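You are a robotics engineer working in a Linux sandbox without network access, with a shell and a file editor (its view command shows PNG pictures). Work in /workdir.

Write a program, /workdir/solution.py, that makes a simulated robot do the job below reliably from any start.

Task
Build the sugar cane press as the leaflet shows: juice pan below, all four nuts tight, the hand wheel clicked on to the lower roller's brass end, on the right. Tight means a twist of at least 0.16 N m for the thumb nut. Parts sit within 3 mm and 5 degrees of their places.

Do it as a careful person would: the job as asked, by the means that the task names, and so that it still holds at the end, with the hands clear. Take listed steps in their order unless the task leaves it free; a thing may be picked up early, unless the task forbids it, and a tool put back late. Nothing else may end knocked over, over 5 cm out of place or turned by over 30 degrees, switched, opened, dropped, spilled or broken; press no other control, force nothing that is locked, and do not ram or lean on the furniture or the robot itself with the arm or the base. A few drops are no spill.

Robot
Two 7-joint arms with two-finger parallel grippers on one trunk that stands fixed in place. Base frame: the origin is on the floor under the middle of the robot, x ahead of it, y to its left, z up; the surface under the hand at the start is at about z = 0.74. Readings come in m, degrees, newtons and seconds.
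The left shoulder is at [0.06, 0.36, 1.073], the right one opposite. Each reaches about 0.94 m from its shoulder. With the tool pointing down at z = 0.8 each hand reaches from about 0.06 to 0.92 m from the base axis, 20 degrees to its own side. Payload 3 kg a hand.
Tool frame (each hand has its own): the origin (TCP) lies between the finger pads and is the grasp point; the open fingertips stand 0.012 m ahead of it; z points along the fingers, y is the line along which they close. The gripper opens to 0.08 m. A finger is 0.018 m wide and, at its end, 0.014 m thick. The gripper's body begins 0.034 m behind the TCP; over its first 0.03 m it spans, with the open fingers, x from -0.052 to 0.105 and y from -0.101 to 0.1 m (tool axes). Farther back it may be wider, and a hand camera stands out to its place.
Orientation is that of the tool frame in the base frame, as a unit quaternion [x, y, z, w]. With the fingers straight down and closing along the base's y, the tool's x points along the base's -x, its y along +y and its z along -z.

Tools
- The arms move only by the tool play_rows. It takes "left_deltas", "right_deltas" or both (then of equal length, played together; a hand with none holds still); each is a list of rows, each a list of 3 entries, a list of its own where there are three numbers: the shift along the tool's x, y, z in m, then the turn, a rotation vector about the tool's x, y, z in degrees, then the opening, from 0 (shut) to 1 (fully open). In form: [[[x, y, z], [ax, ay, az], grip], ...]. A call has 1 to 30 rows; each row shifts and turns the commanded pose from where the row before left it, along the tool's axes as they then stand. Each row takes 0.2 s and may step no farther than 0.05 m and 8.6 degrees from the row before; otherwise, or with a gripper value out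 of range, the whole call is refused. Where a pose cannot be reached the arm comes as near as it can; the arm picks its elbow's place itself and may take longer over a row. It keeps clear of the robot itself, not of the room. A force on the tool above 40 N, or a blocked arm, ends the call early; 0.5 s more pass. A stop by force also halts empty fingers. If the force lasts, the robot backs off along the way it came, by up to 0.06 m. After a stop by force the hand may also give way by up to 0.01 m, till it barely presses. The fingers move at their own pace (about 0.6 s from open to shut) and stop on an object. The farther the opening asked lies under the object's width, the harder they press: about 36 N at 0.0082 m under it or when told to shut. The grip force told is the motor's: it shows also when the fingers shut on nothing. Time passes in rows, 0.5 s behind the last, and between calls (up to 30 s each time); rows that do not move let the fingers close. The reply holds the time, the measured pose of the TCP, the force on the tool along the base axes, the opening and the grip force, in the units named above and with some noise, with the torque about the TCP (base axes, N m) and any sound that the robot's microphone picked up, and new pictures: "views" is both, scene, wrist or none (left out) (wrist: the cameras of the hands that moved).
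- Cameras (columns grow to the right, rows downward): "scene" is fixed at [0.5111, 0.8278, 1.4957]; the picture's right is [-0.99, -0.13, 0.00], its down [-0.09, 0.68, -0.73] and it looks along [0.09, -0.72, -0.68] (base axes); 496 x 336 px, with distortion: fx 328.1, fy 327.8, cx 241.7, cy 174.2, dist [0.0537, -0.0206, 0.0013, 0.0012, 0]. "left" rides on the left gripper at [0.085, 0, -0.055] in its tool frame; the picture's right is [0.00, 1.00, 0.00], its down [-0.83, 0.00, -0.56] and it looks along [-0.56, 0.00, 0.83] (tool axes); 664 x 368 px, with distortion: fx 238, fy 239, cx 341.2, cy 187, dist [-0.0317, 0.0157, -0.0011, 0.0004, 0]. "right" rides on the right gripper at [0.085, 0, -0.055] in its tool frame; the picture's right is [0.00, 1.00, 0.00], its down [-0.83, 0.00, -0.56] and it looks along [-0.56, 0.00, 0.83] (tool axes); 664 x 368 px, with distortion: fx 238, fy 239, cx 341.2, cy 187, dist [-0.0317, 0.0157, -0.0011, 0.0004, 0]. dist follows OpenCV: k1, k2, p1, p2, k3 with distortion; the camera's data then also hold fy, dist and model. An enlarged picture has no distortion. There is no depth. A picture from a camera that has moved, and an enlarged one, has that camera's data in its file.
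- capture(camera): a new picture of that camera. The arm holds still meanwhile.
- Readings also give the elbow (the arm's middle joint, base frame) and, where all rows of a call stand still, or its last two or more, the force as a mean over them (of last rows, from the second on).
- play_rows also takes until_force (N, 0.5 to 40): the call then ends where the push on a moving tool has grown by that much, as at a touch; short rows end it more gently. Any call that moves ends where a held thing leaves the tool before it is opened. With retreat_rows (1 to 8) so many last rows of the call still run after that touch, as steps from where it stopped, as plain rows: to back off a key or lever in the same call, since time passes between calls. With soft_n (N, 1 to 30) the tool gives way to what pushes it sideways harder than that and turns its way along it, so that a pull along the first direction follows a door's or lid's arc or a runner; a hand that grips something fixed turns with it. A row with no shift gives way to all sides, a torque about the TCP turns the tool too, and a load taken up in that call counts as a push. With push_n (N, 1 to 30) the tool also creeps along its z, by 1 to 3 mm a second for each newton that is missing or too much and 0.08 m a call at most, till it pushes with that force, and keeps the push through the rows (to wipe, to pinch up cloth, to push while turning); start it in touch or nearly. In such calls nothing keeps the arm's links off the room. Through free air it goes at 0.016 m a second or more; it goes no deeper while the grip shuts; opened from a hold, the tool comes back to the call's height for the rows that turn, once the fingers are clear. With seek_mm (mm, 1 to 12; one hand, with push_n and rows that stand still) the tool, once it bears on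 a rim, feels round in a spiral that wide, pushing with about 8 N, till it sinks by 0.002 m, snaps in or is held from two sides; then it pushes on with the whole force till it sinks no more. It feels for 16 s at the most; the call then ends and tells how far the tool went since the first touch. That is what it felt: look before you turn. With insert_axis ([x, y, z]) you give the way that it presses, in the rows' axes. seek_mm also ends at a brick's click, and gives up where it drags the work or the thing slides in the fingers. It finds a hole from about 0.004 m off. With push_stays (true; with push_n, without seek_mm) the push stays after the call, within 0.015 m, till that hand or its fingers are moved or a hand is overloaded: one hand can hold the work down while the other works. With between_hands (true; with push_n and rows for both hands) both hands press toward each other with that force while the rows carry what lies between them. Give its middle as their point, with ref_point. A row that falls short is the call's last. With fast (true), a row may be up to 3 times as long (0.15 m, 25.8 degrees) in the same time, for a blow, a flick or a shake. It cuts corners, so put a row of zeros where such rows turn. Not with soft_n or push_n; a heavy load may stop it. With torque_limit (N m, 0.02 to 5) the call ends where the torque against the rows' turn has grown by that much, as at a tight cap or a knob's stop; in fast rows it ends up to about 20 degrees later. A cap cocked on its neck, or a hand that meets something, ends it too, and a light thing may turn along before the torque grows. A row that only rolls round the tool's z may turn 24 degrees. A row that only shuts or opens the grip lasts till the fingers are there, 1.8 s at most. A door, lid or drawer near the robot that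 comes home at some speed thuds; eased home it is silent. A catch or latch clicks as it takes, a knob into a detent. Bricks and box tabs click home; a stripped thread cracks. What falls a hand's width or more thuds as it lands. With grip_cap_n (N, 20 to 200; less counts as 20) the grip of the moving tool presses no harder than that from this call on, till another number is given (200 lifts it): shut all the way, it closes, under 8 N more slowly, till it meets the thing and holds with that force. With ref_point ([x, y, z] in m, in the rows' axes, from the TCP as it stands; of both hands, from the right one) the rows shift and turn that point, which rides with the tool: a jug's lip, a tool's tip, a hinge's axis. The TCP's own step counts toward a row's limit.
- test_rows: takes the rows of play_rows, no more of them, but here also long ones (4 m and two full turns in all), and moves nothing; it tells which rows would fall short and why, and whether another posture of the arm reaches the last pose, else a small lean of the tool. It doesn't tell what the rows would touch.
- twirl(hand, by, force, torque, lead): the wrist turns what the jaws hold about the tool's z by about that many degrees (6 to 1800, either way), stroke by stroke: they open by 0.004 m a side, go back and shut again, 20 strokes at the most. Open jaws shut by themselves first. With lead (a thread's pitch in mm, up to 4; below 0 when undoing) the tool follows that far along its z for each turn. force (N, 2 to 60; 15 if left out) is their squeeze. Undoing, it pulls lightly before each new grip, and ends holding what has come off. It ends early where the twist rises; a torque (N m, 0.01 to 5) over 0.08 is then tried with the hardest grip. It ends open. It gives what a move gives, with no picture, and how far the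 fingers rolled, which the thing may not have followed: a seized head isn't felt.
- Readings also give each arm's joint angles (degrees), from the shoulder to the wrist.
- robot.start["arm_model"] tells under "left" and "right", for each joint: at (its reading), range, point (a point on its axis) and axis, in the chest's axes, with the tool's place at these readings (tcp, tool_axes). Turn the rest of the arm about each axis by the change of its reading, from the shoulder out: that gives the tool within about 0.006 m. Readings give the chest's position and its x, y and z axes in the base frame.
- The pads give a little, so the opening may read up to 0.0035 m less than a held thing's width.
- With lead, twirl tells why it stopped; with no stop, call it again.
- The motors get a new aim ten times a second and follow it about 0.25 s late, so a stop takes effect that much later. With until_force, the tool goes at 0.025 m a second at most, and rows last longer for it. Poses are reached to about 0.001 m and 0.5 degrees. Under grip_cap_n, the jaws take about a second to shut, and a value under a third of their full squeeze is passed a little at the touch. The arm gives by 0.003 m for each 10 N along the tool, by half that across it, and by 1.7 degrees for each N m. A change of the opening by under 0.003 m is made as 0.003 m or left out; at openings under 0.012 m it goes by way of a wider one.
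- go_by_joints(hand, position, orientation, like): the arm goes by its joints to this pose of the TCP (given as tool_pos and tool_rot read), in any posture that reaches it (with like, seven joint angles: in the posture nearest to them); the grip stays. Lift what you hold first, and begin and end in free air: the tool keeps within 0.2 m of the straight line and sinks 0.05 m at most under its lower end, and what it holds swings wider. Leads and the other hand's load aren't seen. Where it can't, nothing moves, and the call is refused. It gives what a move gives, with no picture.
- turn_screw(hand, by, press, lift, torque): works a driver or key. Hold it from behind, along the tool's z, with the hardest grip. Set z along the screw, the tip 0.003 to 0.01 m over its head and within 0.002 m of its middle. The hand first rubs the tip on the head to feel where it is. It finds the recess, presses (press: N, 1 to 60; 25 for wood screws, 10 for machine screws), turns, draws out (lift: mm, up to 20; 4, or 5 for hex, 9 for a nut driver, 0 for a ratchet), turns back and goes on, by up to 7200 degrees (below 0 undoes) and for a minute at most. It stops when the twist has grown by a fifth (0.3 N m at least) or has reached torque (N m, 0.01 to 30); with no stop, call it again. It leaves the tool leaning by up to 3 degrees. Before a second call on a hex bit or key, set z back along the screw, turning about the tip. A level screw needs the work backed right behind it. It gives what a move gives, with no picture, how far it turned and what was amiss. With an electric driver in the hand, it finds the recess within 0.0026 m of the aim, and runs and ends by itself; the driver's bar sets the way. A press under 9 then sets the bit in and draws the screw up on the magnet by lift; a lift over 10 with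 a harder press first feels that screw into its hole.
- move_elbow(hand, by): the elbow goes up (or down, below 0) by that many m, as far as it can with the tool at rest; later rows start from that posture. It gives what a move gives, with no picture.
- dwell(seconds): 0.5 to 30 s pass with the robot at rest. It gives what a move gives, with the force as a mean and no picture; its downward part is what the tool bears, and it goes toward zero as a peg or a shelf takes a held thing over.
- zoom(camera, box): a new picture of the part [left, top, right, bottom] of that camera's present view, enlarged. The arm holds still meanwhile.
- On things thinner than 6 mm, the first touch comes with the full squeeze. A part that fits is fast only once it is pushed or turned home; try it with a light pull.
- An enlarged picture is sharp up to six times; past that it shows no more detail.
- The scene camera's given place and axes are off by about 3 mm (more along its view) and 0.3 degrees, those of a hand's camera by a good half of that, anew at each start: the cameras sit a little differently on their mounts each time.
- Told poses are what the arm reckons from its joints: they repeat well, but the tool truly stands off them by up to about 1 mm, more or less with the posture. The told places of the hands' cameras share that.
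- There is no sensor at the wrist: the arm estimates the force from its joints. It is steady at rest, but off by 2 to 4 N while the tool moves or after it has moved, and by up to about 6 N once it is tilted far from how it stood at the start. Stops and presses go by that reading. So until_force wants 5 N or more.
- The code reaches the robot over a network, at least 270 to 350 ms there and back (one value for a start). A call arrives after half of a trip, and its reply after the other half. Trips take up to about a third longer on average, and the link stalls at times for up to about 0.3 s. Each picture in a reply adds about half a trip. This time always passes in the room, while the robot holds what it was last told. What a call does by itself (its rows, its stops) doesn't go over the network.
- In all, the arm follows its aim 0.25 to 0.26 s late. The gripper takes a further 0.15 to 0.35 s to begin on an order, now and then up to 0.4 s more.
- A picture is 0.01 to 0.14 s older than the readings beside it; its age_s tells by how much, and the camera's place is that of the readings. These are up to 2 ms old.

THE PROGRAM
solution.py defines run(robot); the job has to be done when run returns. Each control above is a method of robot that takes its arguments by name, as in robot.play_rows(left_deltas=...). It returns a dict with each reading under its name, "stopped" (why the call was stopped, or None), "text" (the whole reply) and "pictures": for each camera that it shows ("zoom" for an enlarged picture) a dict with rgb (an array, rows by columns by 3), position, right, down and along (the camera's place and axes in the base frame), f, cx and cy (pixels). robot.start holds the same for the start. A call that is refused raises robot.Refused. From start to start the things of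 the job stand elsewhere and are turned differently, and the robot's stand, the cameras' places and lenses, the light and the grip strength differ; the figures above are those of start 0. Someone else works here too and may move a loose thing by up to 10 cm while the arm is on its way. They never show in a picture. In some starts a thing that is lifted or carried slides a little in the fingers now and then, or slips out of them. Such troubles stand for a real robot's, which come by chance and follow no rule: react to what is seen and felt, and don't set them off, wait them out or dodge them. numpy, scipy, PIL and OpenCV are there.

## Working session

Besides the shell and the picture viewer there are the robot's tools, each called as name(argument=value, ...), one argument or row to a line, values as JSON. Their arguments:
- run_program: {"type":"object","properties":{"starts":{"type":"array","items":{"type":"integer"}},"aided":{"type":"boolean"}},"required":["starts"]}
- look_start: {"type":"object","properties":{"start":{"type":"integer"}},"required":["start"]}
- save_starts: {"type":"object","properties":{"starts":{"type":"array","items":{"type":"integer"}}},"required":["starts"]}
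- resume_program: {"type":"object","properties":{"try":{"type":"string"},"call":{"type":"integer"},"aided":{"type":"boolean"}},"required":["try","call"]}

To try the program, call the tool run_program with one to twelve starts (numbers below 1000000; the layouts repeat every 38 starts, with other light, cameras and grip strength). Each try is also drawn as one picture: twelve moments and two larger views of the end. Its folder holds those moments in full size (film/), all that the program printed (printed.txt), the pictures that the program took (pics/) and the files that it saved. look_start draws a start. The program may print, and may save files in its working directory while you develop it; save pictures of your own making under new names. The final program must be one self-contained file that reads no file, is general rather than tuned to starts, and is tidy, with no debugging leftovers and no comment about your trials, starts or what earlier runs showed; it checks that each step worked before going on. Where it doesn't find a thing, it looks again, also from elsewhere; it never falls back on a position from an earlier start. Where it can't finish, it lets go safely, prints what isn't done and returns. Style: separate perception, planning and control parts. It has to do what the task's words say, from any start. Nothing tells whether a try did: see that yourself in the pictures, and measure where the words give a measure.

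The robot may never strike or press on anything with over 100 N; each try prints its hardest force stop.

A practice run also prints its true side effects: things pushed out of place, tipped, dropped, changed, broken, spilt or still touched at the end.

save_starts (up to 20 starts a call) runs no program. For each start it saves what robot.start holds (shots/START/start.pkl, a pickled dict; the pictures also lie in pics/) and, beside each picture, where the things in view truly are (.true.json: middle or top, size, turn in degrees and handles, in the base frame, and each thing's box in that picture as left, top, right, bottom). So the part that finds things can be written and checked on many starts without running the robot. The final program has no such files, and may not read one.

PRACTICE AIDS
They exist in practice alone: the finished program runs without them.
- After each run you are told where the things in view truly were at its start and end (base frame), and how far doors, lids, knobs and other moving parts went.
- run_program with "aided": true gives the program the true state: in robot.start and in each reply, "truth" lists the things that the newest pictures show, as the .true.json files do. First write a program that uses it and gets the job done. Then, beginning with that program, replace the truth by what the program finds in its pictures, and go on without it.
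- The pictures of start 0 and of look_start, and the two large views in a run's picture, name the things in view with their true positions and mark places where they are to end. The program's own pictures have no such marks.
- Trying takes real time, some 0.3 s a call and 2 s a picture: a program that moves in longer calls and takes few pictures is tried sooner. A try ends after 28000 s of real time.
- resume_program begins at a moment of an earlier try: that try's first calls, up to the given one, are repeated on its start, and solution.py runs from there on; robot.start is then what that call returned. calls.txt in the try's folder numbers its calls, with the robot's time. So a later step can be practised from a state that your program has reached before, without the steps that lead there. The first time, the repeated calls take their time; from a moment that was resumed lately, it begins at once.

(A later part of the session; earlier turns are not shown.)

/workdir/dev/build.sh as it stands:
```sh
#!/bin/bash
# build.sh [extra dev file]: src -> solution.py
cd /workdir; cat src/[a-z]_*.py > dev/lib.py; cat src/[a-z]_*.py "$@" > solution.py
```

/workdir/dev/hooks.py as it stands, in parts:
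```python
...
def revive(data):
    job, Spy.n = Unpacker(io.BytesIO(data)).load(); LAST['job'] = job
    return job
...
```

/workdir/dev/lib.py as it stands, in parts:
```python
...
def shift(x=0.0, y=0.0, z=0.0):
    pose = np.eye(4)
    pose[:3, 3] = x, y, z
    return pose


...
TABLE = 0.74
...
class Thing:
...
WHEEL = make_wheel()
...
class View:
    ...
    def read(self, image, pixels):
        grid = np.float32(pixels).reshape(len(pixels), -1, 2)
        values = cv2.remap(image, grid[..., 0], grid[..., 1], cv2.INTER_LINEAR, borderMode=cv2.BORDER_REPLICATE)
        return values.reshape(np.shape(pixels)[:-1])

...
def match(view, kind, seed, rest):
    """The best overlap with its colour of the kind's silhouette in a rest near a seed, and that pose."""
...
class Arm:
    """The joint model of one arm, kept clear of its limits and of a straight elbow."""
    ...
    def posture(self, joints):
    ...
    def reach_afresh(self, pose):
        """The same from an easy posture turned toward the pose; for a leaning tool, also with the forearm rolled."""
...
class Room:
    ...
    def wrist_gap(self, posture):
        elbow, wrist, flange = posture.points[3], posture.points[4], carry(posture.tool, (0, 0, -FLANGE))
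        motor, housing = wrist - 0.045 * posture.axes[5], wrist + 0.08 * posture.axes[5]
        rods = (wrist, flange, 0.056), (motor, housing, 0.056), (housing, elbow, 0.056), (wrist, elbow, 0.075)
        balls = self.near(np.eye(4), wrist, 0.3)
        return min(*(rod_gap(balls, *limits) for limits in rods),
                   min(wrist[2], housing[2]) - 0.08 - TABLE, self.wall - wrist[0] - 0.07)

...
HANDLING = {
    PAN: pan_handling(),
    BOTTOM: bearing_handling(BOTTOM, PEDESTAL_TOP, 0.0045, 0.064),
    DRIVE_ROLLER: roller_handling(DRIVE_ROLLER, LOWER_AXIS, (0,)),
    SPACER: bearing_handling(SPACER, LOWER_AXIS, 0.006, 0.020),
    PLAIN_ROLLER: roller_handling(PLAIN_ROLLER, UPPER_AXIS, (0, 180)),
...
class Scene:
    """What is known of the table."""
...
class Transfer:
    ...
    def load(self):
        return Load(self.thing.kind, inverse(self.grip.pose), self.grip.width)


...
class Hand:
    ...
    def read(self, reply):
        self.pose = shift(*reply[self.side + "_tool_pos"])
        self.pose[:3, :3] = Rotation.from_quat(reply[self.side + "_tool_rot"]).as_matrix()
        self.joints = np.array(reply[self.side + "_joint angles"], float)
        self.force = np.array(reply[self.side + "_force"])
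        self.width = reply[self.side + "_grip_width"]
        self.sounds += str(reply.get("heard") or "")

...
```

```bash
cd /workdir; export OMP_NUM_THREADS=1; grep -l "leant\|blocked" runs/0[3-4]*/log.txt | tr '\n' ' '; echo; grep -H "blocked" runs/0[3-4]*/log.txt | grep -v '#' | sed -E 's/runs\///; s/log.txt//; s/F \[.*J \[/J [/' | cut -c1-230 | head -20; cat dev/hooks.py | head -70; grep -n "wrist_gap\|reach_afresh\|strain" src/d_planning.py src/e_control.py src/f_job.py | cut -c1-170; sed -n 476,560p src/d_planning.py
```

```text
runs/030_start95/log.txt runs/040_start306/log.txt runs/044_start361/log.txt 
040_start306/:257 495.2 play_rows right 2 {} [0.8908, -0.0736, 0.8398] J [25.8, 72.2, -12.9, 48.3, 14.3, 30.9, 0.4] stopped in row 2 (right hand): the arm was blocked; the commanded pose is now the measured one {'the right forearm
040_start306/:271 548.5 play_rows right 2 {} [0.8923, -0.0757, 0.8383] J [23.9, 72.1, -9.5, 48.2, 9.3, 30.2, 2.4] stopped in row 2 (right hand): the arm was blocked; the commanded pose is now the measured one {'the right forearm l
040_start306/:343 806.1 play_rows right 11 {'until_force': 7.0} [0.8751, -0.0822, 0.8344] J [21.0, 65.8, -3.3, 60.3, 0.2, 23.8, 6.0] stopped in row 3 (right hand): the arm was blocked (forearm on something outside); the commanded 


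# ======================= DEV HOOKS =======================
import pickle, base64, time, copy, traceback, io, zlib
np.set_printoptions(precision=4, suppress=True, linewidth=200)
def P6(pose): return f"{np.round(pose[:3,3]*1e3,1)}mm {np.round(rotation_vector(pose),2)}deg"
def draw(view, solids, pose, name):
    im = view.rgb.copy()
    for V, *_ in solids:
        h = cv2.convexHull(np.clip(view.project(carry(pose, V))[0], -2e4, 2e4).astype(np.float32))
        cv2.polylines(im, [np.round(h * 16).astype(np.int32)], True, (255, 0, 255), 1, cv2.LINE_AA, 4)
    cv2.imwrite(name + '.jpg', im[..., ::-1])
_vi = View.__init__
def _view_init(self, picture, *a):
    _vi(self, picture, *a); self.rgb = picture['rgb']; self.args = a; self.n = Spy.n
    if Spy.me: Spy.views.append(dict(n=Spy.n, args=a, pic={k: v for k, v in picture.items() if k != 'rgb'}, truth=Spy.me.last.get('truth')))
View.__init__ = _view_init
class Spy:
    n = 0; me = None; views = []
    def __init__(s, robot): s.robot = robot; s.start = robot.start; s.Refused = robot.Refused; s.log = open('log.txt', 'a'); s.last = robot.start; Spy.me = s
    def __getattr__(s, name):
        f = getattr(s.robot, name)
        def call(**k):
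            r = f(**k); s.last = r if name != 'test_rows' else s.last
            Spy.n += 1
            if name in ('test_rows', 'zoom', 'capture') and 'short' not in r['text']: return r
            h = 'left' if ('left_deltas' in k or 'left' in (k.get('hand'), k.get('camera'))) else 'right'
            opts = {a: b for a, b in k.items() if 'deltas' not in a}
            extra = {a: b for a, b in r.items() if not a.startswith(('left_', 'right_', 'chest')) and a not in ('text', 'pictures', 'truth', 'clock', 'stopped', 'stops so far') and 'joints allow' not in a}
            print(Spy.n, r.get('clock'), name, h, len(k.get(h + '_deltas', [])), opts, r.get(h + '_tool_pos'), 'F', r.get(h + '_force'), 'M', r.get(h + '_moment'), 'w', r.get(h + '_grip_width'), r.get(h + '_grip_force'),
                  'J', r.get(h + '_joint angles'), r.get('stopped') or '', extra or '', file=s.log, flush=True)
            return r
        return call
KINDS = {k.name: k for k in (*LOOSE_KINDS, FRAME, LEAFLET)}
class Packer(pickle.Pickler):
    def persistent_id(s, o):
        if isinstance(o, Kind): return ('kind', o.name)
        if isinstance(o, Spy): return ('robot', 0)
        if isinstance(o, type) and globals().get(o.__name__) is o and o.__module__ == Kind.__module__: return ('class', o.__name__)
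        if isinstance(o, np.ndarray) and o.dtype == np.uint8 and o.ndim == 3: return ('rgb', o.shape)
class Unpacker(pickle.Unpickler):
    def persistent_load(s, p): return KINDS[p[1]] if p[0] == 'kind' else Spy.me if p[0] == 'robot' else globals()[p[1]] if p[0] == 'class' else np.zeros(p[1], np.uint8)
def dump(job, name):
    Packer(open(f'state_{Spy.n:03d}_{name}.pkl', 'wb')).dump((job, Spy.n)); pickle.dump(Spy.views, open('views.pkl', 'wb'))
def revive(data):
    job, Spy.n = Unpacker(io.BytesIO(data)).load(); LAST['job'] = job
    return job
def say(*a): print(Spy.n, *a); print('#', *a, file=open('log.txt', 'a'))
def note(*a): print('#', Spy.n, *a, file=open('log.txt', 'a'))
def wrapm(cls, name, after=None, before=None):
    f = getattr(cls, name) if isinstance(cls, type) else cls[name]
    def g(*a, **k):
        b = before(*a, **k) if before else None
        r = f(*a, **k)
        if after: after(r, b, *a, **k)
        return r
    if isinstance(cls, type): setattr(cls, name, g)
    else: cls[name] = g
LAST = {}
def brief(t): return (t.kind.name[:3], *np.round(t.position, 3).tolist(), round(float(t.pose[2, 2]), 1), round(float(t.sureness), 2))
def watch():
    def after_fit(r, b, views, solids, *a, **k): LAST['fit'] = (views, solids, r)
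    wrapm(globals(), 'fit', after_fit)
    wrapm(Job, '__init__', lambda r, b, job, robot: LAST.update(job=job))
    def after_sight(r, old, fitter, hand):
        if hand.load.kind in (PAN, *ROLLERS): return
        v, solids, res = LAST['fit']; new = hand.load.pose
        d = placed(new @ inverse(old), new[:3, 3] - old[:3, 3]); here = (hand.pose @ old)[:3, 3]
        if distance(new, old) > 0.003 or swing(new, old) > 4: draw(v[0], solids[-3:] if hand.load.kind is WHEEL else solids, res.pose, f'held_{Spy.n:03d}')
        T = sorted(tr(Spy.me.last, hand.load.kind.name), key=lambda t: np.linalg.norm(t[0] - here))[:1]
src/d_planning.py:90:    def reach_afresh(self, pose):
src/d_planning.py:102:        return min(found, key=self.strain, default=None)
src/d_planning.py:104:    def strain(self, posture):
src/d_planning.py:166:    def wrist_gap(self, posture):
src/d_planning.py:205:                or room.wrist_gap(posture) < margin):
src/d_planning.py:218:    goal = arm.reach_afresh(end)
src/d_planning.py:560:            inner = failures < 2 and arm.reach_afresh(moved(tool, entry * short / np.linalg.norm(entry)))
src/d_planning.py:562:            if outer and min(room.wrist_gap(inner), room.wrist_gap(outer)) > 0.006:
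src/d_planning.py:563:                cost = max(arm.strain(inner), arm.strain(outer)) + lean / 60 + 0.005 / gap + short * 20 + 2 * failures
src/e_control.py:138:        goal = arm.reach_afresh(pose)
src/f_job.py:26:            posture = arm.may_reach(pose) and room.hand_gap(pose, hand.width) > 0.02 and arm.reach_afresh(pose)
src/f_job.py:27:            if posture and arm.strain(posture) < 1.2 and room.wrist_gap(posture) > 0.02 and hand.travel(pose, room):
@dataclass
class Stance:
    """A hand on a part, with a measure of how awkward that is."""
    side: str
    cost: float
    part: np.ndarray
    tool: np.ndarray
    short: float       # how far before that pose the hand has to stop
    posture: Posture   # of the arm before it goes in

    @property
    def outer(self):
        return self.posture.tool


@dataclass
class Transfer:
    """A part is taken and brought to its seat or to another place."""
    thing: Thing
    grip: Grip
    take: Stance
    put: Stance
    cost: float
    to_seat: bool = False

    @property
    def load(self):
        return Load(self.thing.kind, inverse(self.grip.pose), self.grip.width)


@dataclass
class Drag:
    """A part slides over the table under a fingertip. The wheel is pinched by its rim, to slide or to swivel."""
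    thing: Thing
    press: Stance
    opening: float
    motion: np.ndarray   # of hand and part, in the base frame


def way_in(room, tool, opening, entry, most_short):
    """How far before its pose the hand must stop on its way in (or None), and the least gap till there."""
    length = np.linalg.norm(entry)
    near = np.arange(0, most_short + 0.001, 0.004)
    gap, short = 1.0, None
    for left in np.concatenate([np.linspace(near[-1], length, 5)[1:], near[::-1]]):
        here = room.hand_gap(moved(tool, entry * left / length), opening)
        if here < WORK_MARGIN:
            break
        gap, short = min(gap, here), left if left <= near[-1] else None
    return short, gap


def all_round(point, lays):
    return [shift(*point) @ turn(Z, heading) @ lay for lay in lays for heading in range(0, 360, 30)]


def by_cost(options):
    return sorted(options, key=lambda option: option.cost)


class Planner:
    """Chooses the hand, the grip and, where a part can't go straight to its seat, a detour."""

    def __init__(self, arms, scene):
        self.arms, self.scene = arms, scene
        self.failed = []   # stances that went wrong
        self.visited = []  # poses in which a part has been set down; to do so again would lead in a circle

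    def forget(self):
        self.failed, self.visited = [], []

    def is_repeat(self, part):
        return any(distance(part, other) < 0.01 and part[2, :3] @ other[2, :3] > 0.7 for other in self.visited)

    # ---- Where a hand can be ----

    def stances(self, room, part, tool, opening, entry, most_short=0.0):
        """The hands that can come in along the entry to a tool pose."""
        lean = angle_between(-Z, tool[:3, 2])
        arms = {side: arm for side, arm in self.arms.items() if lean < 80 and arm.may_reach(tool)}
        short, gap = way_in(room, tool, opening, entry, most_short) if arms else (None, 0.0)
        for side, arm in arms.items() if short is not None else ():
            failures = sum(1 if distance(other.tool, tool) < 0.01 and swing(other.tool, tool) < 10 else 0.5
                           for other in self.failed if other.side == side and distance(other.tool, tool) < 0.05)
            inner = failures < 2 and arm.reach_afresh(moved(tool, entry * short / np.linalg.norm(entry)))
```

View /workdir/runs/048_start401/pics/346_scene.png

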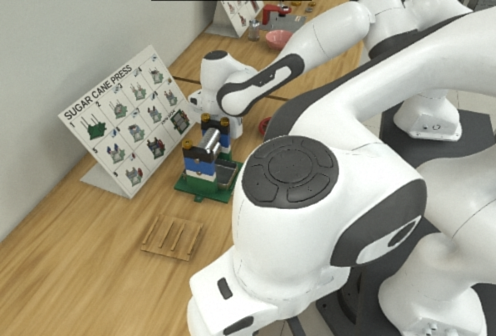

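```bash
cd /workdir; export OMP_NUM_THREADS=1; ls shots | tr '\n' ' '; sed -n 560,566p src/d_planning.py; cat > dev/t_elbow.py <<'E'
import sys,pickle,glob,re
sys.path.insert(0,'/workdir/dev')
from lib import *
np.set_printoptions(precision=3,suppress=True,linewidth=200)
s=pickle.load(open(sorted(glob.glob('/workdir/shots/*/start.pkl'))[0],'rb'))
chest=shift(0,0,1.073); arms={k:Arm(m,chest) for k,m in s['arm_model'].items()}
def built(x,y):
    sc=Scene(); sc.frame=shift(x,y,TABLE)
    sc.things=[Thing(k,sc.frame@seat,seated=True) for k,h in HANDLING.items() for seat in h.seats if k is not WHEEL]
    return sc
if __name__=='__main__':
    room=built(0.657,0.14).room(); arm=arms['right']
    for J in ([56.3,59.9,-38.8,79.7,47.3,53.1,-70.9],[55.1,61.2,-36.4,80.0,47.8,49.8,-71.6],[54.6,63.2,-36.2,77.5,47.8,49.9,-70.6],[49.1,63.1,-30.4,73.4,41.4,53.2,-107.4],[47.5,62.6,-28.1,72.7,37.1,53.8,-120.2],[45.5,62.6,-25.8,71.2,33.8,55.,-133.2],[38.4,57.8,-13.3,79.,22.5,42.5,-59.7]):
        p=arm.posture(np.array(J)); q=arm.reach_afresh(p.tool)
        print(p.tool[:3,3],'real gap %.4f'%room.wrist_gap(p),'elbow',p.points[3],'afresh gap %.4f'%room.wrist_gap(q),q.points[3],q.joints.round(0))
E
python dev/t_elbow.py
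```

```text
0 1 10 11 12 13 14 15 16 17 18 19 2 20 200 201 202 203 204 205 206 207 208 209 21 210 211 22 23 24 25 26 27 28 29 3 30 31 32 33 34 35 36 37 4 5 6 7 8 9             inner = failures < 2 and arm.reach_afresh(moved(tool, entry * short / np.linalg.norm(entry)))
            outer = inner and arm.reach(moved(tool, entry), inner.joints, rounds=15)
            if outer and min(room.wrist_gap(inner), room.wrist_gap(outer)) > 0.006:
                cost = max(arm.strain(inner), arm.strain(outer)) + lean / 60 + 0.005 / gap + short * 20 + 2 * failures
                yield Stance(side, cost + 2 * abs(tool[2, 1]), part, tool, short, outer)

    def table_stances(self, room, kind, parts, grip):
[ 0.705 -0.011  0.803] real gap 0.0297 elbow [ 0.273 -0.134  1.176] afresh gap 0.0478 [ 0.325 -0.225  1.208] [ 27.  51.   2.  83.   4.  43. -50.]
[ 0.704 -0.012  0.779] real gap 0.0085 elbow [ 0.277 -0.135  1.167] afresh gap 0.0332 [ 0.329 -0.223  1.197] [ 26.  53.   2.  83.   4.  40. -50.]
[ 0.708 -0.006  0.771] real gap -0.0024 elbow [ 0.281 -0.134  1.156] afresh gap 0.0229 [ 0.332 -0.219  1.186] [ 27.  55.   2.  80.   3.  40. -50.]
[ 0.709 -0.005  0.766] real gap -0.0019 elbow [ 0.297 -0.15   1.153] afresh gap 0.0169 [ 0.338 -0.22   1.173] [ 26.  58.   2.  76.   5.  46. -91.]
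[ 0.708 -0.006  0.766] real gap -0.0018 elbow [ 0.301 -0.155  1.154] afresh gap 0.0157 [ 0.337 -0.218  1.171] [  27.   58.    2.   74.    4.   48. -105.]
[ 0.709 -0.007  0.766] real gap -0.0007 elbow [ 0.306 -0.161  1.152] afresh gap 0.0148 [ 0.339 -0.218  1.167] [  27.   59.    2.   73.    4.   50. -120.]
[ 0.704 -0.009  0.756] real gap 0.0014 elbow [ 0.315 -0.182  1.173] afresh gap 0.0174 [ 0.335 -0.219  1.178] [ 27.  57.   2.  80.   4.  40. -50.]
```

```bash
cd /workdir; for r in 030_start95 044_start361; do grep -B3 -A2 "leant\|blocked" runs/$r/log.txt | cut -c1-330 | sed -E 's/ M \[[^]]*\]//'; echo; done; grep -h -o "'hardest press[^,}]*" runs/0[3-4]*/log.txt | sort | uniq -c | sort -rn | head; grep -l "hardest press" runs/0[3-4]*/log.txt; ls runs/0[3-4]*/log.txt | wc -l
```

```text
# 170 take right clamp bearing [ 0.6328 -0.1583  0.756 ] to [ 0.5573 -0.0716  0.8976] 0.3 1.1
172 321.7 play_rows right 12 {} [0.6331, -0.1653, 0.8434] F [-1.4, 0.8, 2.9] w 0.0319 0.0 J [41.5, 31.1, -23.2, 114.4, 19.2, 38.4, -89.4]  
174 323.7 play_rows right 2 {} [0.6327, -0.1667, 0.8132] F [0.3, 1.8, 0.8] w 0.0319 0.0 J [40.0, 34.5, -21.3, 114.1, 20.9, 35.2, -90.3]  
175 326.6 play_rows right 10 {'until_force': 7.0} [0.6349, -0.1668, 0.771] F [-0.1, -0.6, 3.0] w 0.0319 0.1 J [38.7, 40.1, -19.5, 112.1, 24.4, 31.6, -92.6]  {'the right forearm leant on something, up to 14 N': ''}
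176 328.1 play_rows right 1 {} [0.6359, -0.1667, 0.7711] F [-0.3, 0.3, 1.8] w 0.0197 34.2 J [38.6, 40.1, -19.4, 112.2, 24.6, 31.1, -92.7]  {'the right forearm leant on something, up to 17 N': ''}
# 177 held clamp bearing [-0.9 -0.2 -1.3]mm [-0.36 -0.44 -0.  ]deg {'black': 0.76, 'hole': 1.0} 0.0197 true [([0.7, 0.5, 0.1], 5.0, 1)]
178 330.4 play_rows right 4 {} [0.6328, -0.1669, 0.8426] F [1.0, 1.5, -0.2] w 0.0197 34.0 J [41.1, 30.9, -22.8, 114.9, 19.1, 37.6, -89.1]  {'the right forearm leant on something, up to 17 N': ''}
180 335.2 play_rows right 17 {} [0.5639, -0.0714, 0.9718] F [-0.9, -0.8, 0.5] w 0.0197 34.1 J [45.6, 12.5, -16.4, 118.4, 4.6, 49.7, -153.2]  
# 181 held clamp bearing [-0.1  0.3 -0.6]mm [-0.21 -0.6   0.03]deg {'black': 0.64, 'hole': 1.0} 0.0197 true [([0.4, 0.6, -0.3], 90.0, 1)]

# 175 take right clamp bearing [ 0.632  -0.1587  0.756 ] to SEAT [0.557 0.052 0.898] 0.3 1.1 cpu 28
177 330.8 play_rows right 12 {} [0.6324, -0.1661, 0.8432] F [0.7, -0.2, 0.9] w 0.0317 0.0 J [43.0, 31.4, -24.7, 114.4, 20.3, 38.7, -89.7]  
179 332.9 play_rows right 2 {} [0.6342, -0.1674, 0.8127] F [2.5, 0.8, -1.0] w 0.0317 0.1 J [41.1, 35.0, -22.6, 113.7, 22.1, 35.6, -90.7]  
180 335.6 play_rows right 9 {'until_force': 7.0} [0.6361, -0.1664, 0.7709] F [0.7, -0.6, 0.7] w 0.0317 0.1 J [38.4, 40.1, -19.3, 112.1, 24.2, 31.3, -92.6]  {'the right forearm leant on something, up to 16 N': ''}
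181 337.1 play_rows right 1 {} [0.6356, -0.1664, 0.7706] F [1.4, -0.5, 0.3] w 0.0198 41.8 J [38.4, 40.1, -19.2, 112.1, 24.3, 31.4, -92.5]  {'the right forearm leant on something, up to 16 N': ''}
182 338.8 play_rows right 4 {} [0.6338, -0.1674, 0.843] F [1.4, -0.7, -0.6] w 0.0198 41.2 J [42.2, 31.3, -24.0, 114.4, 20.0, 38.4, -89.7]  {'the right forearm leant on something, up to 16 N': ''}
184 343.5 play_rows right 17 {} [0.5631, 0.0521, 0.9711] F [1.7, -1.1, -0.4] w 0.0198 41.3 J [49.3, 23.8, -11.2, 101.4, 5.2, 55.5, -143.6]  
# 185 held clamp bearing [0.1 0.3 0.3]mm [-0.06 -0.14  0.06]deg {'black': 0.62, 'hole': 1.0} 0.0198 true [([-0.8, 0.1, 0.5], 90.0, 0)]

     55 'hardest press of base
runs/040_start306/log.txt
89
```

```bash
cd /workdir; export OMP_NUM_THREADS=1; sed -n 70,140p dev/hooks.py | cut -c1-260; cat dev/full.sh dev/resume.sh; cat > dev/t_real.py <<'E'
import sys,glob,re,os
exec(open('/workdir/dev/lib.py').read()+open('/workdir/dev/hooks.py').read())
for R in sorted(glob.glob('/workdir/runs/0[34]*')):
    if not os.path.exists(R+'/log.txt') or int(R.split('/')[-1][:3])<33: continue
    S={int(os.path.basename(f).split('_')[1]):f for f in glob.glob(R+'/state_*.pkl')}
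    if not S: continue
    cache={}; low=[]
    for l in open(R+'/log.txt'):
        m=re.match(r'(\d+) [\d.]+ (play_rows|twirl) (left|right).* J (\[[^\]]*\])',l)
        if not m: continue
        n=int(m.group(1)); k=max([k for k in S if k<=n],default=None)
        if k is None: continue
        if k not in cache:
            try:
                job=revive(open(S[k],'rb').read()); cache={k:(job,job.scene.room())}
            except Exception as e: break
        job,room=cache[k]; arm=job.planner.arms[m.group(3)]
        p=arm.posture(np.array(eval(m.group(4)))); g=room.wrist_gap(p)
        if g<0.008 or 'leant' in l:
            q=arm.reach_afresh(p.tool)
            low.append('%d:%.0f/%.0f J3=%.0f%s'%(n,g*1e3,room.wrist_gap(q)*1e3 if q else -99,p.joints[2],' LEANT' if 'leant' in l else ''))
    if low: print(R.split('/')[-1],len(low),'; '.join(low[:8]))
E
python dev/t_real.py 2>&1 | cut -c1-260
```

```text
        T = sorted(tr(Spy.me.last, hand.load.kind.name), key=lambda t: np.linalg.norm(t[0] - here))[:1]
        note('held', hand.load.kind.name, P6(d), {k: round(x, 2) for k, x in res.agreement.items()}, hand.width, 'true', [(np.round((t[0] - here) @ hand.pose[:3, :3] * 1e3, 1).tolist(), t[1], t[2]) for t in T])
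    wrapm(Fitter, 'inspect_load', after_sight, lambda fitter, hand: hand.load.pose.copy())
    wrapm(Scout, 'calibrate', lambda r, b, s, hand: note('cal', hand.side, P6(hand.correction), P6(hand.frame), LAST['fit'][2].agreement))
    def after_survey(r, b, job):
        note('survey', [brief(t) for t in job.scene.things], 'leaflet', job.scene.leaflet is not None and P6(job.scene.leaflet), 'strangers', len(job.scene.strangers)); dump(job, 'survey')
    wrapm(Job, 'survey', after_survey)
    def after_advance(r, b, job, kind, seat):
        if r is not None:
            note('installed', r, kind.name, 'cpu', round(time.process_time()), 'true', tr(Spy.me.last, kind.name, (job.scene.frame @ seat)[:3, 3]), (job.scene.frame @ seat)[:3, 3]); dump(job, kind.name[:3])
    wrapm(Job, 'advance', after_advance)
    def before_recover(fitter):
        job = LAST['job']; LAST['t'] = True
    def after_recover(r, name, fitter):
        dump(LAST['job'], 'trouble')
    wrapm(Fitter, 'back_off', after_recover, before_recover)
    def trouble_init(self, text): Exception.__init__(self, text); note('RECOVER', text)
    Trouble.__init__ = trouble_init
    def before_move(f, t):
        if isinstance(t, Drag): note('take drag', t.press.side, t.thing.kind.name, t.thing.position, 'to', (t.motion @ t.thing.pose)[:3, 3], t.opening)
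        else: note('take', t.take.side, t.thing.kind.name, t.thing.position, 'to', 'SEAT' if t.to_seat else 'table', t.put.part[:3, 3], round(t.take.cost, 1), round(t.put.cost, 1), 'cpu', round(time.process_time()))
    wrapm(Fitter, 'carry_out', before=before_move)
    def after_recognise(r, b, views, kind, guess, trust):
        point = guess[:3, 3]
        T = sorted(tr(Spy.me.last, kind.name), key=lambda t: np.linalg.norm(t[0] - point))[:1]
        note('NOW', kind.name, point, 'views', [v.n for v in views], r and (brief(r), round(bearing_of(r.pose[:3, 0])), np.round(r.pose[2, :3], 1)), 'true', T)
    wrapm(globals(), 'recognise', after_recognise)
    wrapm(Scout, 'look_again', lambda r, b, s, place, headings: note('NOW looked', place, 'missing', [k.name for k in s.scene.missing()]))
    wrapm(globals(), 'fit_pan', lambda r, b, view, seat, frame: note('pan', r is not None and P6(inverse(seat) @ r), r is not None and r[:3, 3], 'true', tr(Spy.me.last, 'juice pan'), 'seat', seat[:3, 3]))
def tr(r, name='thumb nut', near=None):
    return [(t['centre'], t['yaw'], t['tilt']) for t in r.get('truth', []) if t['name'] == name and (near is None or np.linalg.norm(np.subtract(t['centre'], near)) < 0.04)]
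def extra(r): return {a: str(b)[:75] for a, b in r.items() if not a.startswith(('left_', 'right_', 'chest', 'stopped in')) and 'joints allow' not in a and a not in ('text', 'pictures', 'truth') and b is not None}
def state(hand, tag, ref=None):
    say(tag, 'pos', np.round((hand.pose[:3, 3] - (0 if ref is None else ref)) * 1e3, 1), 'F', hand.force, 'M', hand.robot.last.get(hand.side + '_moment'), 'w', hand.width, 'J7', hand.joints[6], extra(hand.robot.last))
STEPS = [(kind, seat) for kind, handling in HANDLING.items() for seat in handling.seats]
def finish(job, count=99):
    steps = STEPS[sum(t.seated for t in job.scene.things):][:count]
    while steps and job.insist(ATTEMPTS, job.advance, *steps[0]): steps.pop(0)
    job.insist(3, job.withdraw); say('left over', [k.name for k, _ in steps])
#!/bin/bash
cd /workdir; cat dev/hooks.py dev/full.py > /tmp/y.py; dev/build.sh /tmp/y.py; python -c "import solution"
#!/bin/bash
# resume.sh state.pkl  < body of run(robot) using job, robot
cd /workdir
{ cat dev/hooks.py; python - "$1" <<'PY'
import sys,base64,zlib
print("STATE="+repr(base64.b64encode(zlib.compress(open(sys.argv[1],'rb').read())).decode()))
print("def run(robot):\n    robot=Spy(robot); job=revive(zlib.decompress(base64.b64decode(STATE))); watch()\n    L,R=job.hands.both['left'],job.hands.both['right']")
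PY
sed 's/^/    /'; } > /tmp/y.py
dev/build.sh /tmp/y.py; python -c "import solution"; ls -la solution.py
034_start122 4 181:7/13 J3=18; 182:5/11 J3=18; 220:7/16 J3=143; 221:7/16 J3=143
034_start125 2 215:-2/36 J3=52; 216:-3/35 J3=52
035_start135 2 545:-4/10 J3=13; 546:-4/9 J3=13
035_start143 2 324:2/43 J3=118; 325:2/43 J3=118
035_start147 2 407:-3/19 J3=39; 408:-3/19 J3=39
035_start151 2 448:-8/-4 J3=20; 449:-8/-4 J3=20
040_start302 2 357:7/24 J3=19; 358:7/24 J3=19
040_start306 9 257:-1/-1 J3=-13 LEANT; 271:-2/-1 J3=-10 LEANT; 272:37/36 J3=-9 LEANT; 285:-5/1 J3=-16 LEANT; 300:6/-18 J3=14; 301:5/-18 J3=14; 342:-4/-3 J3=-3 LEANT; 343:-4/-3 J3=-3 LEANT
044_start361 3 180:-0/12 J3=-19 LEANT; 181:-1/11 J3=-19 LEANT; 182:69/75 J3=-24 LEANT
```

```bash
cd /workdir; cat runs/03[3-9]*/log.txt runs/04*/log.txt | grep -v '^#' | sed -E 's/.* J (\[[^]]*\]|None)//' | sed -E 's/-?[0-9]+(\.[0-9]+)?/N/g; s/left|right/S/g' | cut -c1-200 | sort | uniq -c | sort -rn | head -40; grep -n "Stance(" src/*.py; grep -n "\.short\b" src/*.py | cut -c1-160
```

```text
  13729   
    581  stopped in row N (S hand): the force on the tool changed by as much as was asked; the commanded pose now lies on the row's line, as far along as the tool got {'stopped in row N (S hand)': "the force 
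    322   {'stops so far': 'N, the hardest at N N'}
    216   {'fingers rolled': N, 'strokes': N}
    152  the twist at the wrist rose to the torque asked for {'fingers rolled': N, 'strokes': N}
     56   {'heard': 'thud'}
     53   {'hardest press of base, trunk or arm so far': 'N N'}
     39   {'S hand would fall short': 'row N, N (row N: the arm would meet the other arm; short by N m and N degrees; no clear posture reaches the last pose from here; it does with the tool turned by [N, N, N
     36   {'the S tool went since the first touch': [N, N, N]}
     32   {'S hand would fall short': 'row N (row N: the arm would meet the other arm; short by N m and N degrees; no clear posture reaches the last pose from here; it does with the tool turned by [N, N, N] d
     23  stopped in row N (S hand): the held thing S the tool; the commanded pose is now the measured one {'stopped in row N (S hand)': 'the held thing S the tool; the commanded pose is now the measured one'}
     19  stopped in row N (S hand): it sank and bears again, or is held from two sides; the commanded pose is now the measured one {'the S tool went since the first touch': [N, N, N], 'stopped in row N (S han
     14  stopped in row N (S hand): the force on the tool changed by as much as was asked; the commanded pose now lies on the row's line, as far along as the tool got {'stops so far': 'N, the hardest at N N',
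     13   {'heard': 'snap'}
     10   {'stops so far': 'N, the hardest at N N', 'fingers rolled': N, 'strokes': N}
      7   {'S hand would fall short': 'row N, N, N (row N: the arm would meet the other arm; short by N m and N degrees; no clear posture reaches the last pose from here; it does with the tool turned by [N, N
      6  the twist at the wrist rose to the torque asked for {'stops so far': 'N, the hardest at N N', 'fingers rolled': N, 'strokes': N}
      5   {'the S forearm leant on something, up to N N': ''}
      4  the jaws are shut, and hold nothing {'fingers rolled': N, 'strokes': N}
      4  stopped in row N (S hand): the held thing S the tool; the commanded pose is now the measured one {'heard': 'thud', 'stopped in row N (S hand)': 'the held thing S the tool; the commanded pose is now t
      4  stopped in row N (S hand): the force on the tool passed its limit at N N (the readings are from after the stop); the commanded pose is now the measured one {'stopped in row N (S hand)': 'the force on
      3   {'heard': 'thud', 'stops so far': 'N, the hardest at N N'}
      2  stopped in row N (S hand): the arm was blocked; the commanded pose is now the measured one {'the S forearm leant on something, up to N N': '', 'stopped in row N (S hand)': 'the arm was blocked; the c
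      2   {'heard': 'thud, thud'}
      2   {'S hand would fall short': 'row N, N, N, N, N, N, N, N (row N: the arm would meet the other arm; short by N m and N degrees; another posture of the arm reaches the last pose)'}
      2   {'S hand would fall short': 'row N, N, N, N, N, N (row N: the arm would meet the other arm; short by N m and N degrees; no clear posture reaches the last pose from here; it does with the tool turned
      2   {'S hand would fall short': 'row N, N, N, N (row N: the arm would meet the other arm; short by N m and N degrees; another posture of the arm reaches the last pose)'}
      1  the grip shut on nothing {'fingers rolled': N, 'strokes': N}
      1  stopped in row N (S hand): the force on the tool passed its limit at N N (the readings are from after the stop); the commanded pose is now the measured one {'the S forearm leant on something, up to N
      1  stopped in row N (S hand): the force on the tool passed its limit at N N (the readings are from after the stop); the commanded pose is now the measured one {'stops so far': 'N, the hardest at N N', '
      1  stopped in row N (S hand): the arm was blocked (forearm on something outside); the commanded pose is now the measured one {'the S forearm leant on something, up to N N': '', 'hardest press of base, t
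      1   {'the S forearm leant on something, up to N N': '', 'hardest press of base, trunk or arm so far': 'N N'}
      1   {'heard': 'thud, thud, thud, thud'}
      1   {'heard': 'thud, thud', 'stops so far': 'N, the hardest at N N'}
      1   {'S hand out of reach, approached as far as the arm can': 'row N (row N: the arm is stretched; short by N m and N degrees)'}
      1   {'S hand out of reach, approached as far as the arm can': 'row N (row N: the arm is stretched; short by N m and N degrees)', 'the S tool went since the first touch': [N, N, N]}
src/d_planning.py:564:                yield Stance(side, cost + 2 * abs(tool[2, 1]), part, tool, short, outer)
src/d_planning.py:581:            room, part, part @ grip.pose, grip.width + RELEASE_ROOM, handling.entry, handling.short))
src/d_planning.py:759:                tools = [take.tool, moved(take.tool, Z * HOVER / 2)] + ([moved(put.tool, Z * put.short)] if put else [])
src/f_job.py:342:        short = transfer.put.short
src/f_job.py:357:        self.let_go(hand, entry - Z * transfer.put.short)
```

```bash
cd /workdir; grep -n "\.posture\b" src/*.py | cut -c1-170; sed -n 564,625p src/d_planning.py; for r in runs/034* runs/040* runs/044*; do grep -A1 "thud" $r/log.txt | cut -c1-110 | sed "s/^/${r#runs/} /" | head -4; done | head -40
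```

```text
src/d_planning.py:75:            posture = self.posture(joints)
src/d_planning.py:95:            easy = self.posture(joints)
src/d_planning.py:488:        return self.posture.tool
src/d_planning.py:592:        arm, start, end = self.arms[transfer.take.side], transfer.take.posture, transfer.put.posture
src/d_planning.py:607:                                + abs(take.posture.joints[6] - put.posture.joints[6]) / 300)
src/d_planning.py:734:        return (follow(arm, room, press.posture.joints, poses, drag.opening, WORK_MARGIN, None, 5) is not None
src/d_planning.py:735:                and any(ways_home(arm, room, press.posture, drag.opening, None)))
                yield Stance(side, cost + 2 * abs(tool[2, 1]), part, tool, short, outer)

    def table_stances(self, room, kind, parts, grip):
        tools = [part @ grip.pose for part in parts]
        slant = 0.6 if kind in (*ROLLERS, WHEEL) else 0.3   # how steeply the jaws may close
        return by_cost(stance for part, tool in zip(parts, tools)
                       if abs(tool[2, 1]) < slant and (part[2, 2] > 0.85 or not grip.hangs)
                       for stance in self.stances(room, part, tool, grip.width + JAW_ROOM, way_up(kind, tool)))

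    def takes(self, room, thing, grip):
        parts = [thing.pose @ symmetry for symmetry in HANDLING[thing.kind].symmetries]
        return self.table_stances(room, thing.kind, parts, grip)

    def seat_stances(self, room, kind, seat, grip):
        handling = HANDLING[kind]
        parts = [self.scene.frame @ seat @ symmetry for symmetry in handling.symmetries if grip.seats]
        return by_cost(stance for part in parts for stance in self.stances(
            room, part, part @ grip.pose, grip.width + RELEASE_ROOM, handling.entry, handling.short))

    def holds(self, room, thing):
        """The grips with which a part can be taken, the handy ones first, each with its stances."""
        options = ((grip, self.takes(room, thing, grip)) for grip in HANDLING[thing.kind].grips)
        return ((grip, takes) for grip, takes in options if takes)

    # ---- Transfers ----

    def can_carry(self, room, transfer):
        """Whether the hand gets to the part, and with it to the other end, directly or by way of the open air."""
        arm, start, end = self.arms[transfer.take.side], transfer.take.posture, transfer.put.posture
        width, load = transfer.grip.width, transfer.load
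        if not any(ways_home(arm, room, start, width, load)):
            return False
        return (any(routes(arm, room, start.joints, start.tool, end.tool, width, load))
                or any(ways_home(arm, room, end, width, load)))

    def best_transfer(self, room, thing, holds, puts_for, busy_side=None, to_beat=np.inf):
        """The easiest way to take a part and bring it to one of the stances that its grip allows, or None."""
        best = None
        for grip, takes in holds:
            if 2 * grip.awkwardness + GOOD_ENOUGH > to_beat:
                break
            options = [Transfer(thing, grip, take, put,
                                grip.awkwardness + take.cost + put.cost + 0.3 * (take.side != busy_side)
                                + abs(take.posture.joints[6] - put.posture.joints[6]) / 300)
                       for put in puts_for(grip) if not self.is_repeat(put.part)
                       for take in takes if take.side == put.side]
            for option in by_cost(options)[:3]:
                if option.cost < to_beat and self.can_carry(room, option):
                    best, to_beat = option, option.cost
        return best

    def seating(self, things, seat, busy_side=None):
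        """A transfer that takes one of the parts straight to the seat, or None."""
        best = None
        for thing in things:
            room = self.scene.room(thing)
            puts_for = functools.partial(self.seat_stances, room, thing.kind, seat)
            best = self.best_transfer(room, thing, self.holds(room, thing), puts_for,
                                      busy_side, best.cost if best else np.inf) or best
        return best and replace(best, to_seat=True)

    def seat_visit(self, kind, seat):
034_start116 267 971.0 play_rows left 10 {} [0.5709, 0.006, 0.8979] F [0.6, -0.1, 1.0] M [-0.05, -0.15, 0.06] w 0.0 28.5 J 
034_start116 # 267 RECOVER the thumb nut slipped
034_start123 139 273.7 play_rows right 30 {} [0.6051, -0.2266, 0.9972] F [-0.6, 0.7, -0.6] M [-0.09, -0.28, 0.05] w 0.0 29.
034_start123 # 139 RECOVER the bottom bearing slipped
040_start300 50 97.0 play_rows right 1 {} [0.6668, -0.0145, 0.969] F [-0.1, -0.3, 0.5] M [0.17, 0.07, 0.1] w 0.0106 0.1 J [
040_start300 51 98.2 play_rows right 1 {} [0.6668, -0.0145, 0.969] F [-0.2, -0.1, 0.6] M [0.15, 0.06, 0.1] w 0.0 33.8 J [39
040_start300 --
040_start300 148 267.0 play_rows left 1 {} [0.6542, 0.0264, 0.9667] F [0.8, 0.4, -0.4] M [0.17, -0.01, 0.01] w 0.0276 0.0 J
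040_start301 55 105.5 play_rows right 1 {} [0.6019, -0.0091, 0.8871] F [-1.8, 0.2, 1.3] M [0.11, -0.45, 0.01] w 0.0108 0.1 
040_start301 56 106.8 play_rows right 1 {} [0.6018, -0.0091, 0.8871] F [-1.7, 0.1, 1.1] M [0.12, -0.43, 0.01] w 0.0 24.3 J 
040_start302 363 748.1 play_rows left 1 {} [0.6886, 0.0493, 0.9681] F [-0.4, 0.0, 0.3] M [0.05, -0.18, -0.05] w 0.0333 0.1 
040_start302 364 749.6 play_rows left 1 {} [0.6888, 0.0491, 0.9684] F [-0.4, 0.3, 0.2] M [0.03, -0.17, -0.05] w 0.0 20.7 J 
040_start305 72 135.3 play_rows left 1 {} [0.4844, 0.1122, 0.9667] F [0.3, 1.9, -1.0] M [-0.33, 0.02, -0.11] w 0.0277 0.0 J
040_start305 73 136.7 play_rows left 1 {} [0.4843, 0.1122, 0.9666] F [0.3, 1.9, -0.8] M [-0.33, 0.01, -0.1] w 0.0 23.4 J [1
040_start306 55 101.8 play_rows right 1 {} [0.6147, 0.04, 0.8807] F [0.1, -2.1, 0.6] M [0.16, -0.11, 0.08] w 0.0109 0.0 J [
040_start306 56 103.2 play_rows right 1 {} [0.6147, 0.04, 0.8806] F [0.1, -2.1, 0.6] M [0.15, -0.11, 0.07] w 0.0 22.9 J [37
040_start306 --
040_start306 236 432.2 play_rows left 1 {} [0.6718, 0.0963, 0.9942] F [-0.7, -1.2, 1.1] M [0.07, -0.1, 0.27] w 0.0279 0.3 J
040_start307 444 924.5 play_rows left 1 {} [0.6613, 0.1072, 0.9783] F [0.0, -1.8, -0.8] M [0.27, 0.18, 0.2] w 0.0277 0.1 J 
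040_start307 445 925.9 play_rows left 1 {} [0.6613, 0.1072, 0.9782] F [0.0, -1.7, -0.8] M [0.26, 0.18, 0.2] w 0.0 32.9 J [1
040_start309 276 551.5 play_rows left 1 {} [0.8155, 0.0123, 0.9667] F [0.6, 0.6, 2.3] M [0.29, 0.03, -0.2] w 0.0276 0.0 J [
040_start309 277 553.0 play_rows left 1 {} [0.8155, 0.0123, 0.9667] F [0.6, 0.5, 2.3] M [0.29, 0.04, -0.19] w 0.0 28.4 J [3
040_start310 56 110.6 play_rows left 1 {} [0.4763, 0.0857, 0.968] F [-0.6, -0.2, -0.5] M [-0.1, -0.08, 0.03] w 0.0106 0.1 J
040_start310 57 112.0 play_rows left 1 {} [0.4763, 0.0858, 0.968] F [-0.7, -0.3, -0.2] M [-0.11, -0.08, 0.02] w 0.0 31.2 J 
040_start311 252 460.6 play_rows left 1 {} [0.5493, 0.1453, 0.9932] F [0.3, 0.7, 1.0] M [-0.2, 0.11, -0.09] w 0.0278 0.0 J 
040_start311 253 461.9 play_rows left 1 {} [0.5492, 0.1453, 0.9932] F [0.2, 0.6, 1.0] M [-0.19, 0.1, -0.09] w 0.0 24.9 J [2
040_start312 55 116.4 play_rows right 1 {} [0.4922, 0.1871, 0.968] F [0.4, 0.0, -1.8] M [0.03, -0.07, -0.14] w 0.0108 0.0 J
040_start312 56 117.7 play_rows right 1 {} [0.4922, 0.1871, 0.9679] F [0.4, 0.0, -1.8] M [0.03, -0.06, -0.15] w 0.0 27.4 J 
044_start342 94 186.5 play_rows left 30 {} [0.4273, 0.2614, 0.8818] F [1.5, -1.5, -1.0] M [0.21, 0.23, 0.01] w 0.0 25.2 J [
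044_start342 # 94 RECOVER the bottom bearing slipped
044_start361 72 140.9 play_rows right 1 {} [0.561, -0.0717, 0.9108] F [3.1, 0.1, -0.3] M [-0.19, 0.07, 0.07] w 0.0265 0.1 J
044_start361 73 142.4 play_rows right 3 {} [0.5607, -0.0719, 0.9859] F [1.1, 1.3, 1.2] M [-0.34, 0.03, 0.12] w 0.0265 0.1 J
```

```bash
cd /workdir; grep -E "^(# )?(6[0-9]|7[0-5]) " runs/044_start361/log.txt | cut -c1-250 | sed -E 's/ M \[[^]]*\]//'; grep -n "def bearing_handling" -A22 src/d_planning.py; for r in runs/03[3-5]* runs/04[0-4]*; do [ -f $r/log.txt ] && awk -v r=${r#runs/} '/ take .* bottom bearing .* SEAT/{f=1} f && /until_force/ && /w 0.019/{z=$0} /installed True bottom/{if(f){match(z,/\[[-0-9., ]*\] F/); split(substr(z,RSTART+1,RLENGTH-4),a,", "); printf "%s ", a[3]}; f=0}' $r/log.txt; done | tr ' ' '\n' | cut -c1-4 | sort | uniq -c
```

```text
60 120.5 play_rows right 9 {} [0.3691, 0.2433, 0.8317] F [2.1, -1.1, -1.4] w 0.0315 0.1 J [65.2, 36.9, -2.3, 106.8, 3.9, 24.7, -5.9]  
62 123.0 play_rows right 1 {} [0.3702, 0.2428, 0.8021] F [2.6, -0.3, 0.0] w 0.0315 0.1 J [64.3, 40.4, -1.4, 106.0, 4.3, 21.7, -6.6]  
63 125.7 play_rows right 9 {'until_force': 7.0} [0.3707, 0.2431, 0.757] F [1.2, -0.9, 1.2] w 0.0315 0.0 J [63.8, 46.2, -0.9, 103.7, 4.2, 18.1, -6.6]  
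64 127.0 play_rows right 1 {} [0.3706, 0.2431, 0.757] F [1.2, -0.9, 1.1] w 0.0196 41.4 J [63.8, 46.2, -0.9, 103.7, 4.2, 18.1, -6.6]  
65 128.7 play_rows right 4 {} [0.37, 0.2431, 0.8317] F [2.2, 0.1, -2.3] w 0.0196 41.5 J [65.6, 36.9, -2.8, 106.9, 5.4, 24.4, -7.2]  
67 133.5 play_rows right 17 {} [0.5637, -0.0724, 0.9625] F [1.3, 0.4, -0.3] w 0.0196 41.3 J [58.1, 10.5, -27.6, 127.1, -3.1, 33.4, 33.8]  
# 68 held bottom bearing [-1.5  0.3  3.4]mm [-0.06  2.77  0.02]deg {'hole': 1.0, 'white': 0.71} 0.0196 true [([-0.9, 0.4, -0.3], -90.0, 0)]
69 135.3 play_rows right 1 {} [0.5613, -0.0717, 0.9655] F [0.6, 0.2, -1.1] w 0.0196 41.1 J [59.1, 9.3, -28.4, 129.0, -6.2, 30.6, 36.7]  
70 136.3 play_rows right 1 {} [0.5611, -0.0721, 0.954] F [1.0, -0.6, -0.2] w 0.0196 41.7 J [58.7, 10.6, -28.0, 129.4, -5.5, 29.0, 36.3]  
71 139.4 play_rows right 13 {'until_force': 7.0} [0.5624, -0.0723, 0.911] F [7.1, -0.1, -0.9] w 0.0196 40.9 J [56.7, 15.9, -25.8, 130.2, -2.3, 23.1, 34.6] stopped in row 11 (right hand): the force on the tool changed by as much 
72 140.9 play_rows right 1 {} [0.561, -0.0717, 0.9108] F [3.1, 0.1, -0.3] w 0.0265 0.1 J [57.3, 15.9, -26.3, 130.3, -3.3, 23.1, 35.6]  {'heard': 'thud'}
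73 142.4 play_rows right 3 {} [0.5607, -0.0719, 0.9859] F [1.1, 1.3, 1.2] w 0.0265 0.1 J [58.9, 6.9, -28.0, 128.3, -8.7, 33.5, 38.2]  
# 74 installed True bottom bearing cpu 20 true [([0.557, -0.072, 0.821], -90.0, 0)] [ 0.5568 -0.072   0.821 ]
# 74 take left bottom bearing [0.3828 0.3505 0.751 ] to SEAT [0.557 0.052 0.821] 2.3 1.7 cpu 21
293:def bearing_handling(kind, level, depth, short):
294-    """Fingers on the long faces. Where the studs keep the hand out, the bearing slides the last bit down them.
295-
296-    No grip lies on the middle of the notch, where a pad can wedge. A toppled bearing is stood on its end first.
297-    """
298-    height = np.ptp(kind.corners[:, 2])
299-    grips = [Grip(shift(along, 0, height / 2 - depth) @ pointing(180, tilt), 0.020,
300-                  abs(tilt) / 60 + abs(along) * 12 + 0.4 * (tilt < 0),
301-                  seats=tilt > -15)   # the camera has to see the holes
302-             for along in both_ways(0.007, 0.020, 0.034) for tilt in both_ways(0, 12, 25, 40, 55)]
303-    grips += [Grip(turn(X, roll) @ shift(-0.034 * np.sign(tilt), 0, up) @ pointing(180, tilt),
304-                   width, 1 + abs(tilt - 45) / 60, False)
305-              for roll, up, width in ((90, 0.0075, height), (-90, 0.0075, height), (180, height / 2 - depth, 0.020))
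306-              for tilt in (45, 30, -28)]
307-    return Handling(grips, [UPRIGHT, turn(Z, 180)], [shift(0, side * STUD_Y, level + height / 2) for side in SIDES],
308-                    entry=Z * (STUD_TOP - level + 0.018), lays=kind.rests[:1],
309-                    halfway=resting(kind.solids, ON_END, turn(Y, -90)),
310-                    touches=[X * along for along in both_ways(0.019, 0.033)], short=short)
311-
312-
313-def roller_handling(kind, level, ends):
314-    grips = [Grip(shift(0, -side * along, height) @ pointing(side * 90, tilt), 2 * ROLLER_RADIUS,
315-                  abs(tilt) / 30 + along * 40 + height * 100)
      1 
     40 0.83
     55 0.88
     11 0.89
      3 0.90
      2 0.91
```

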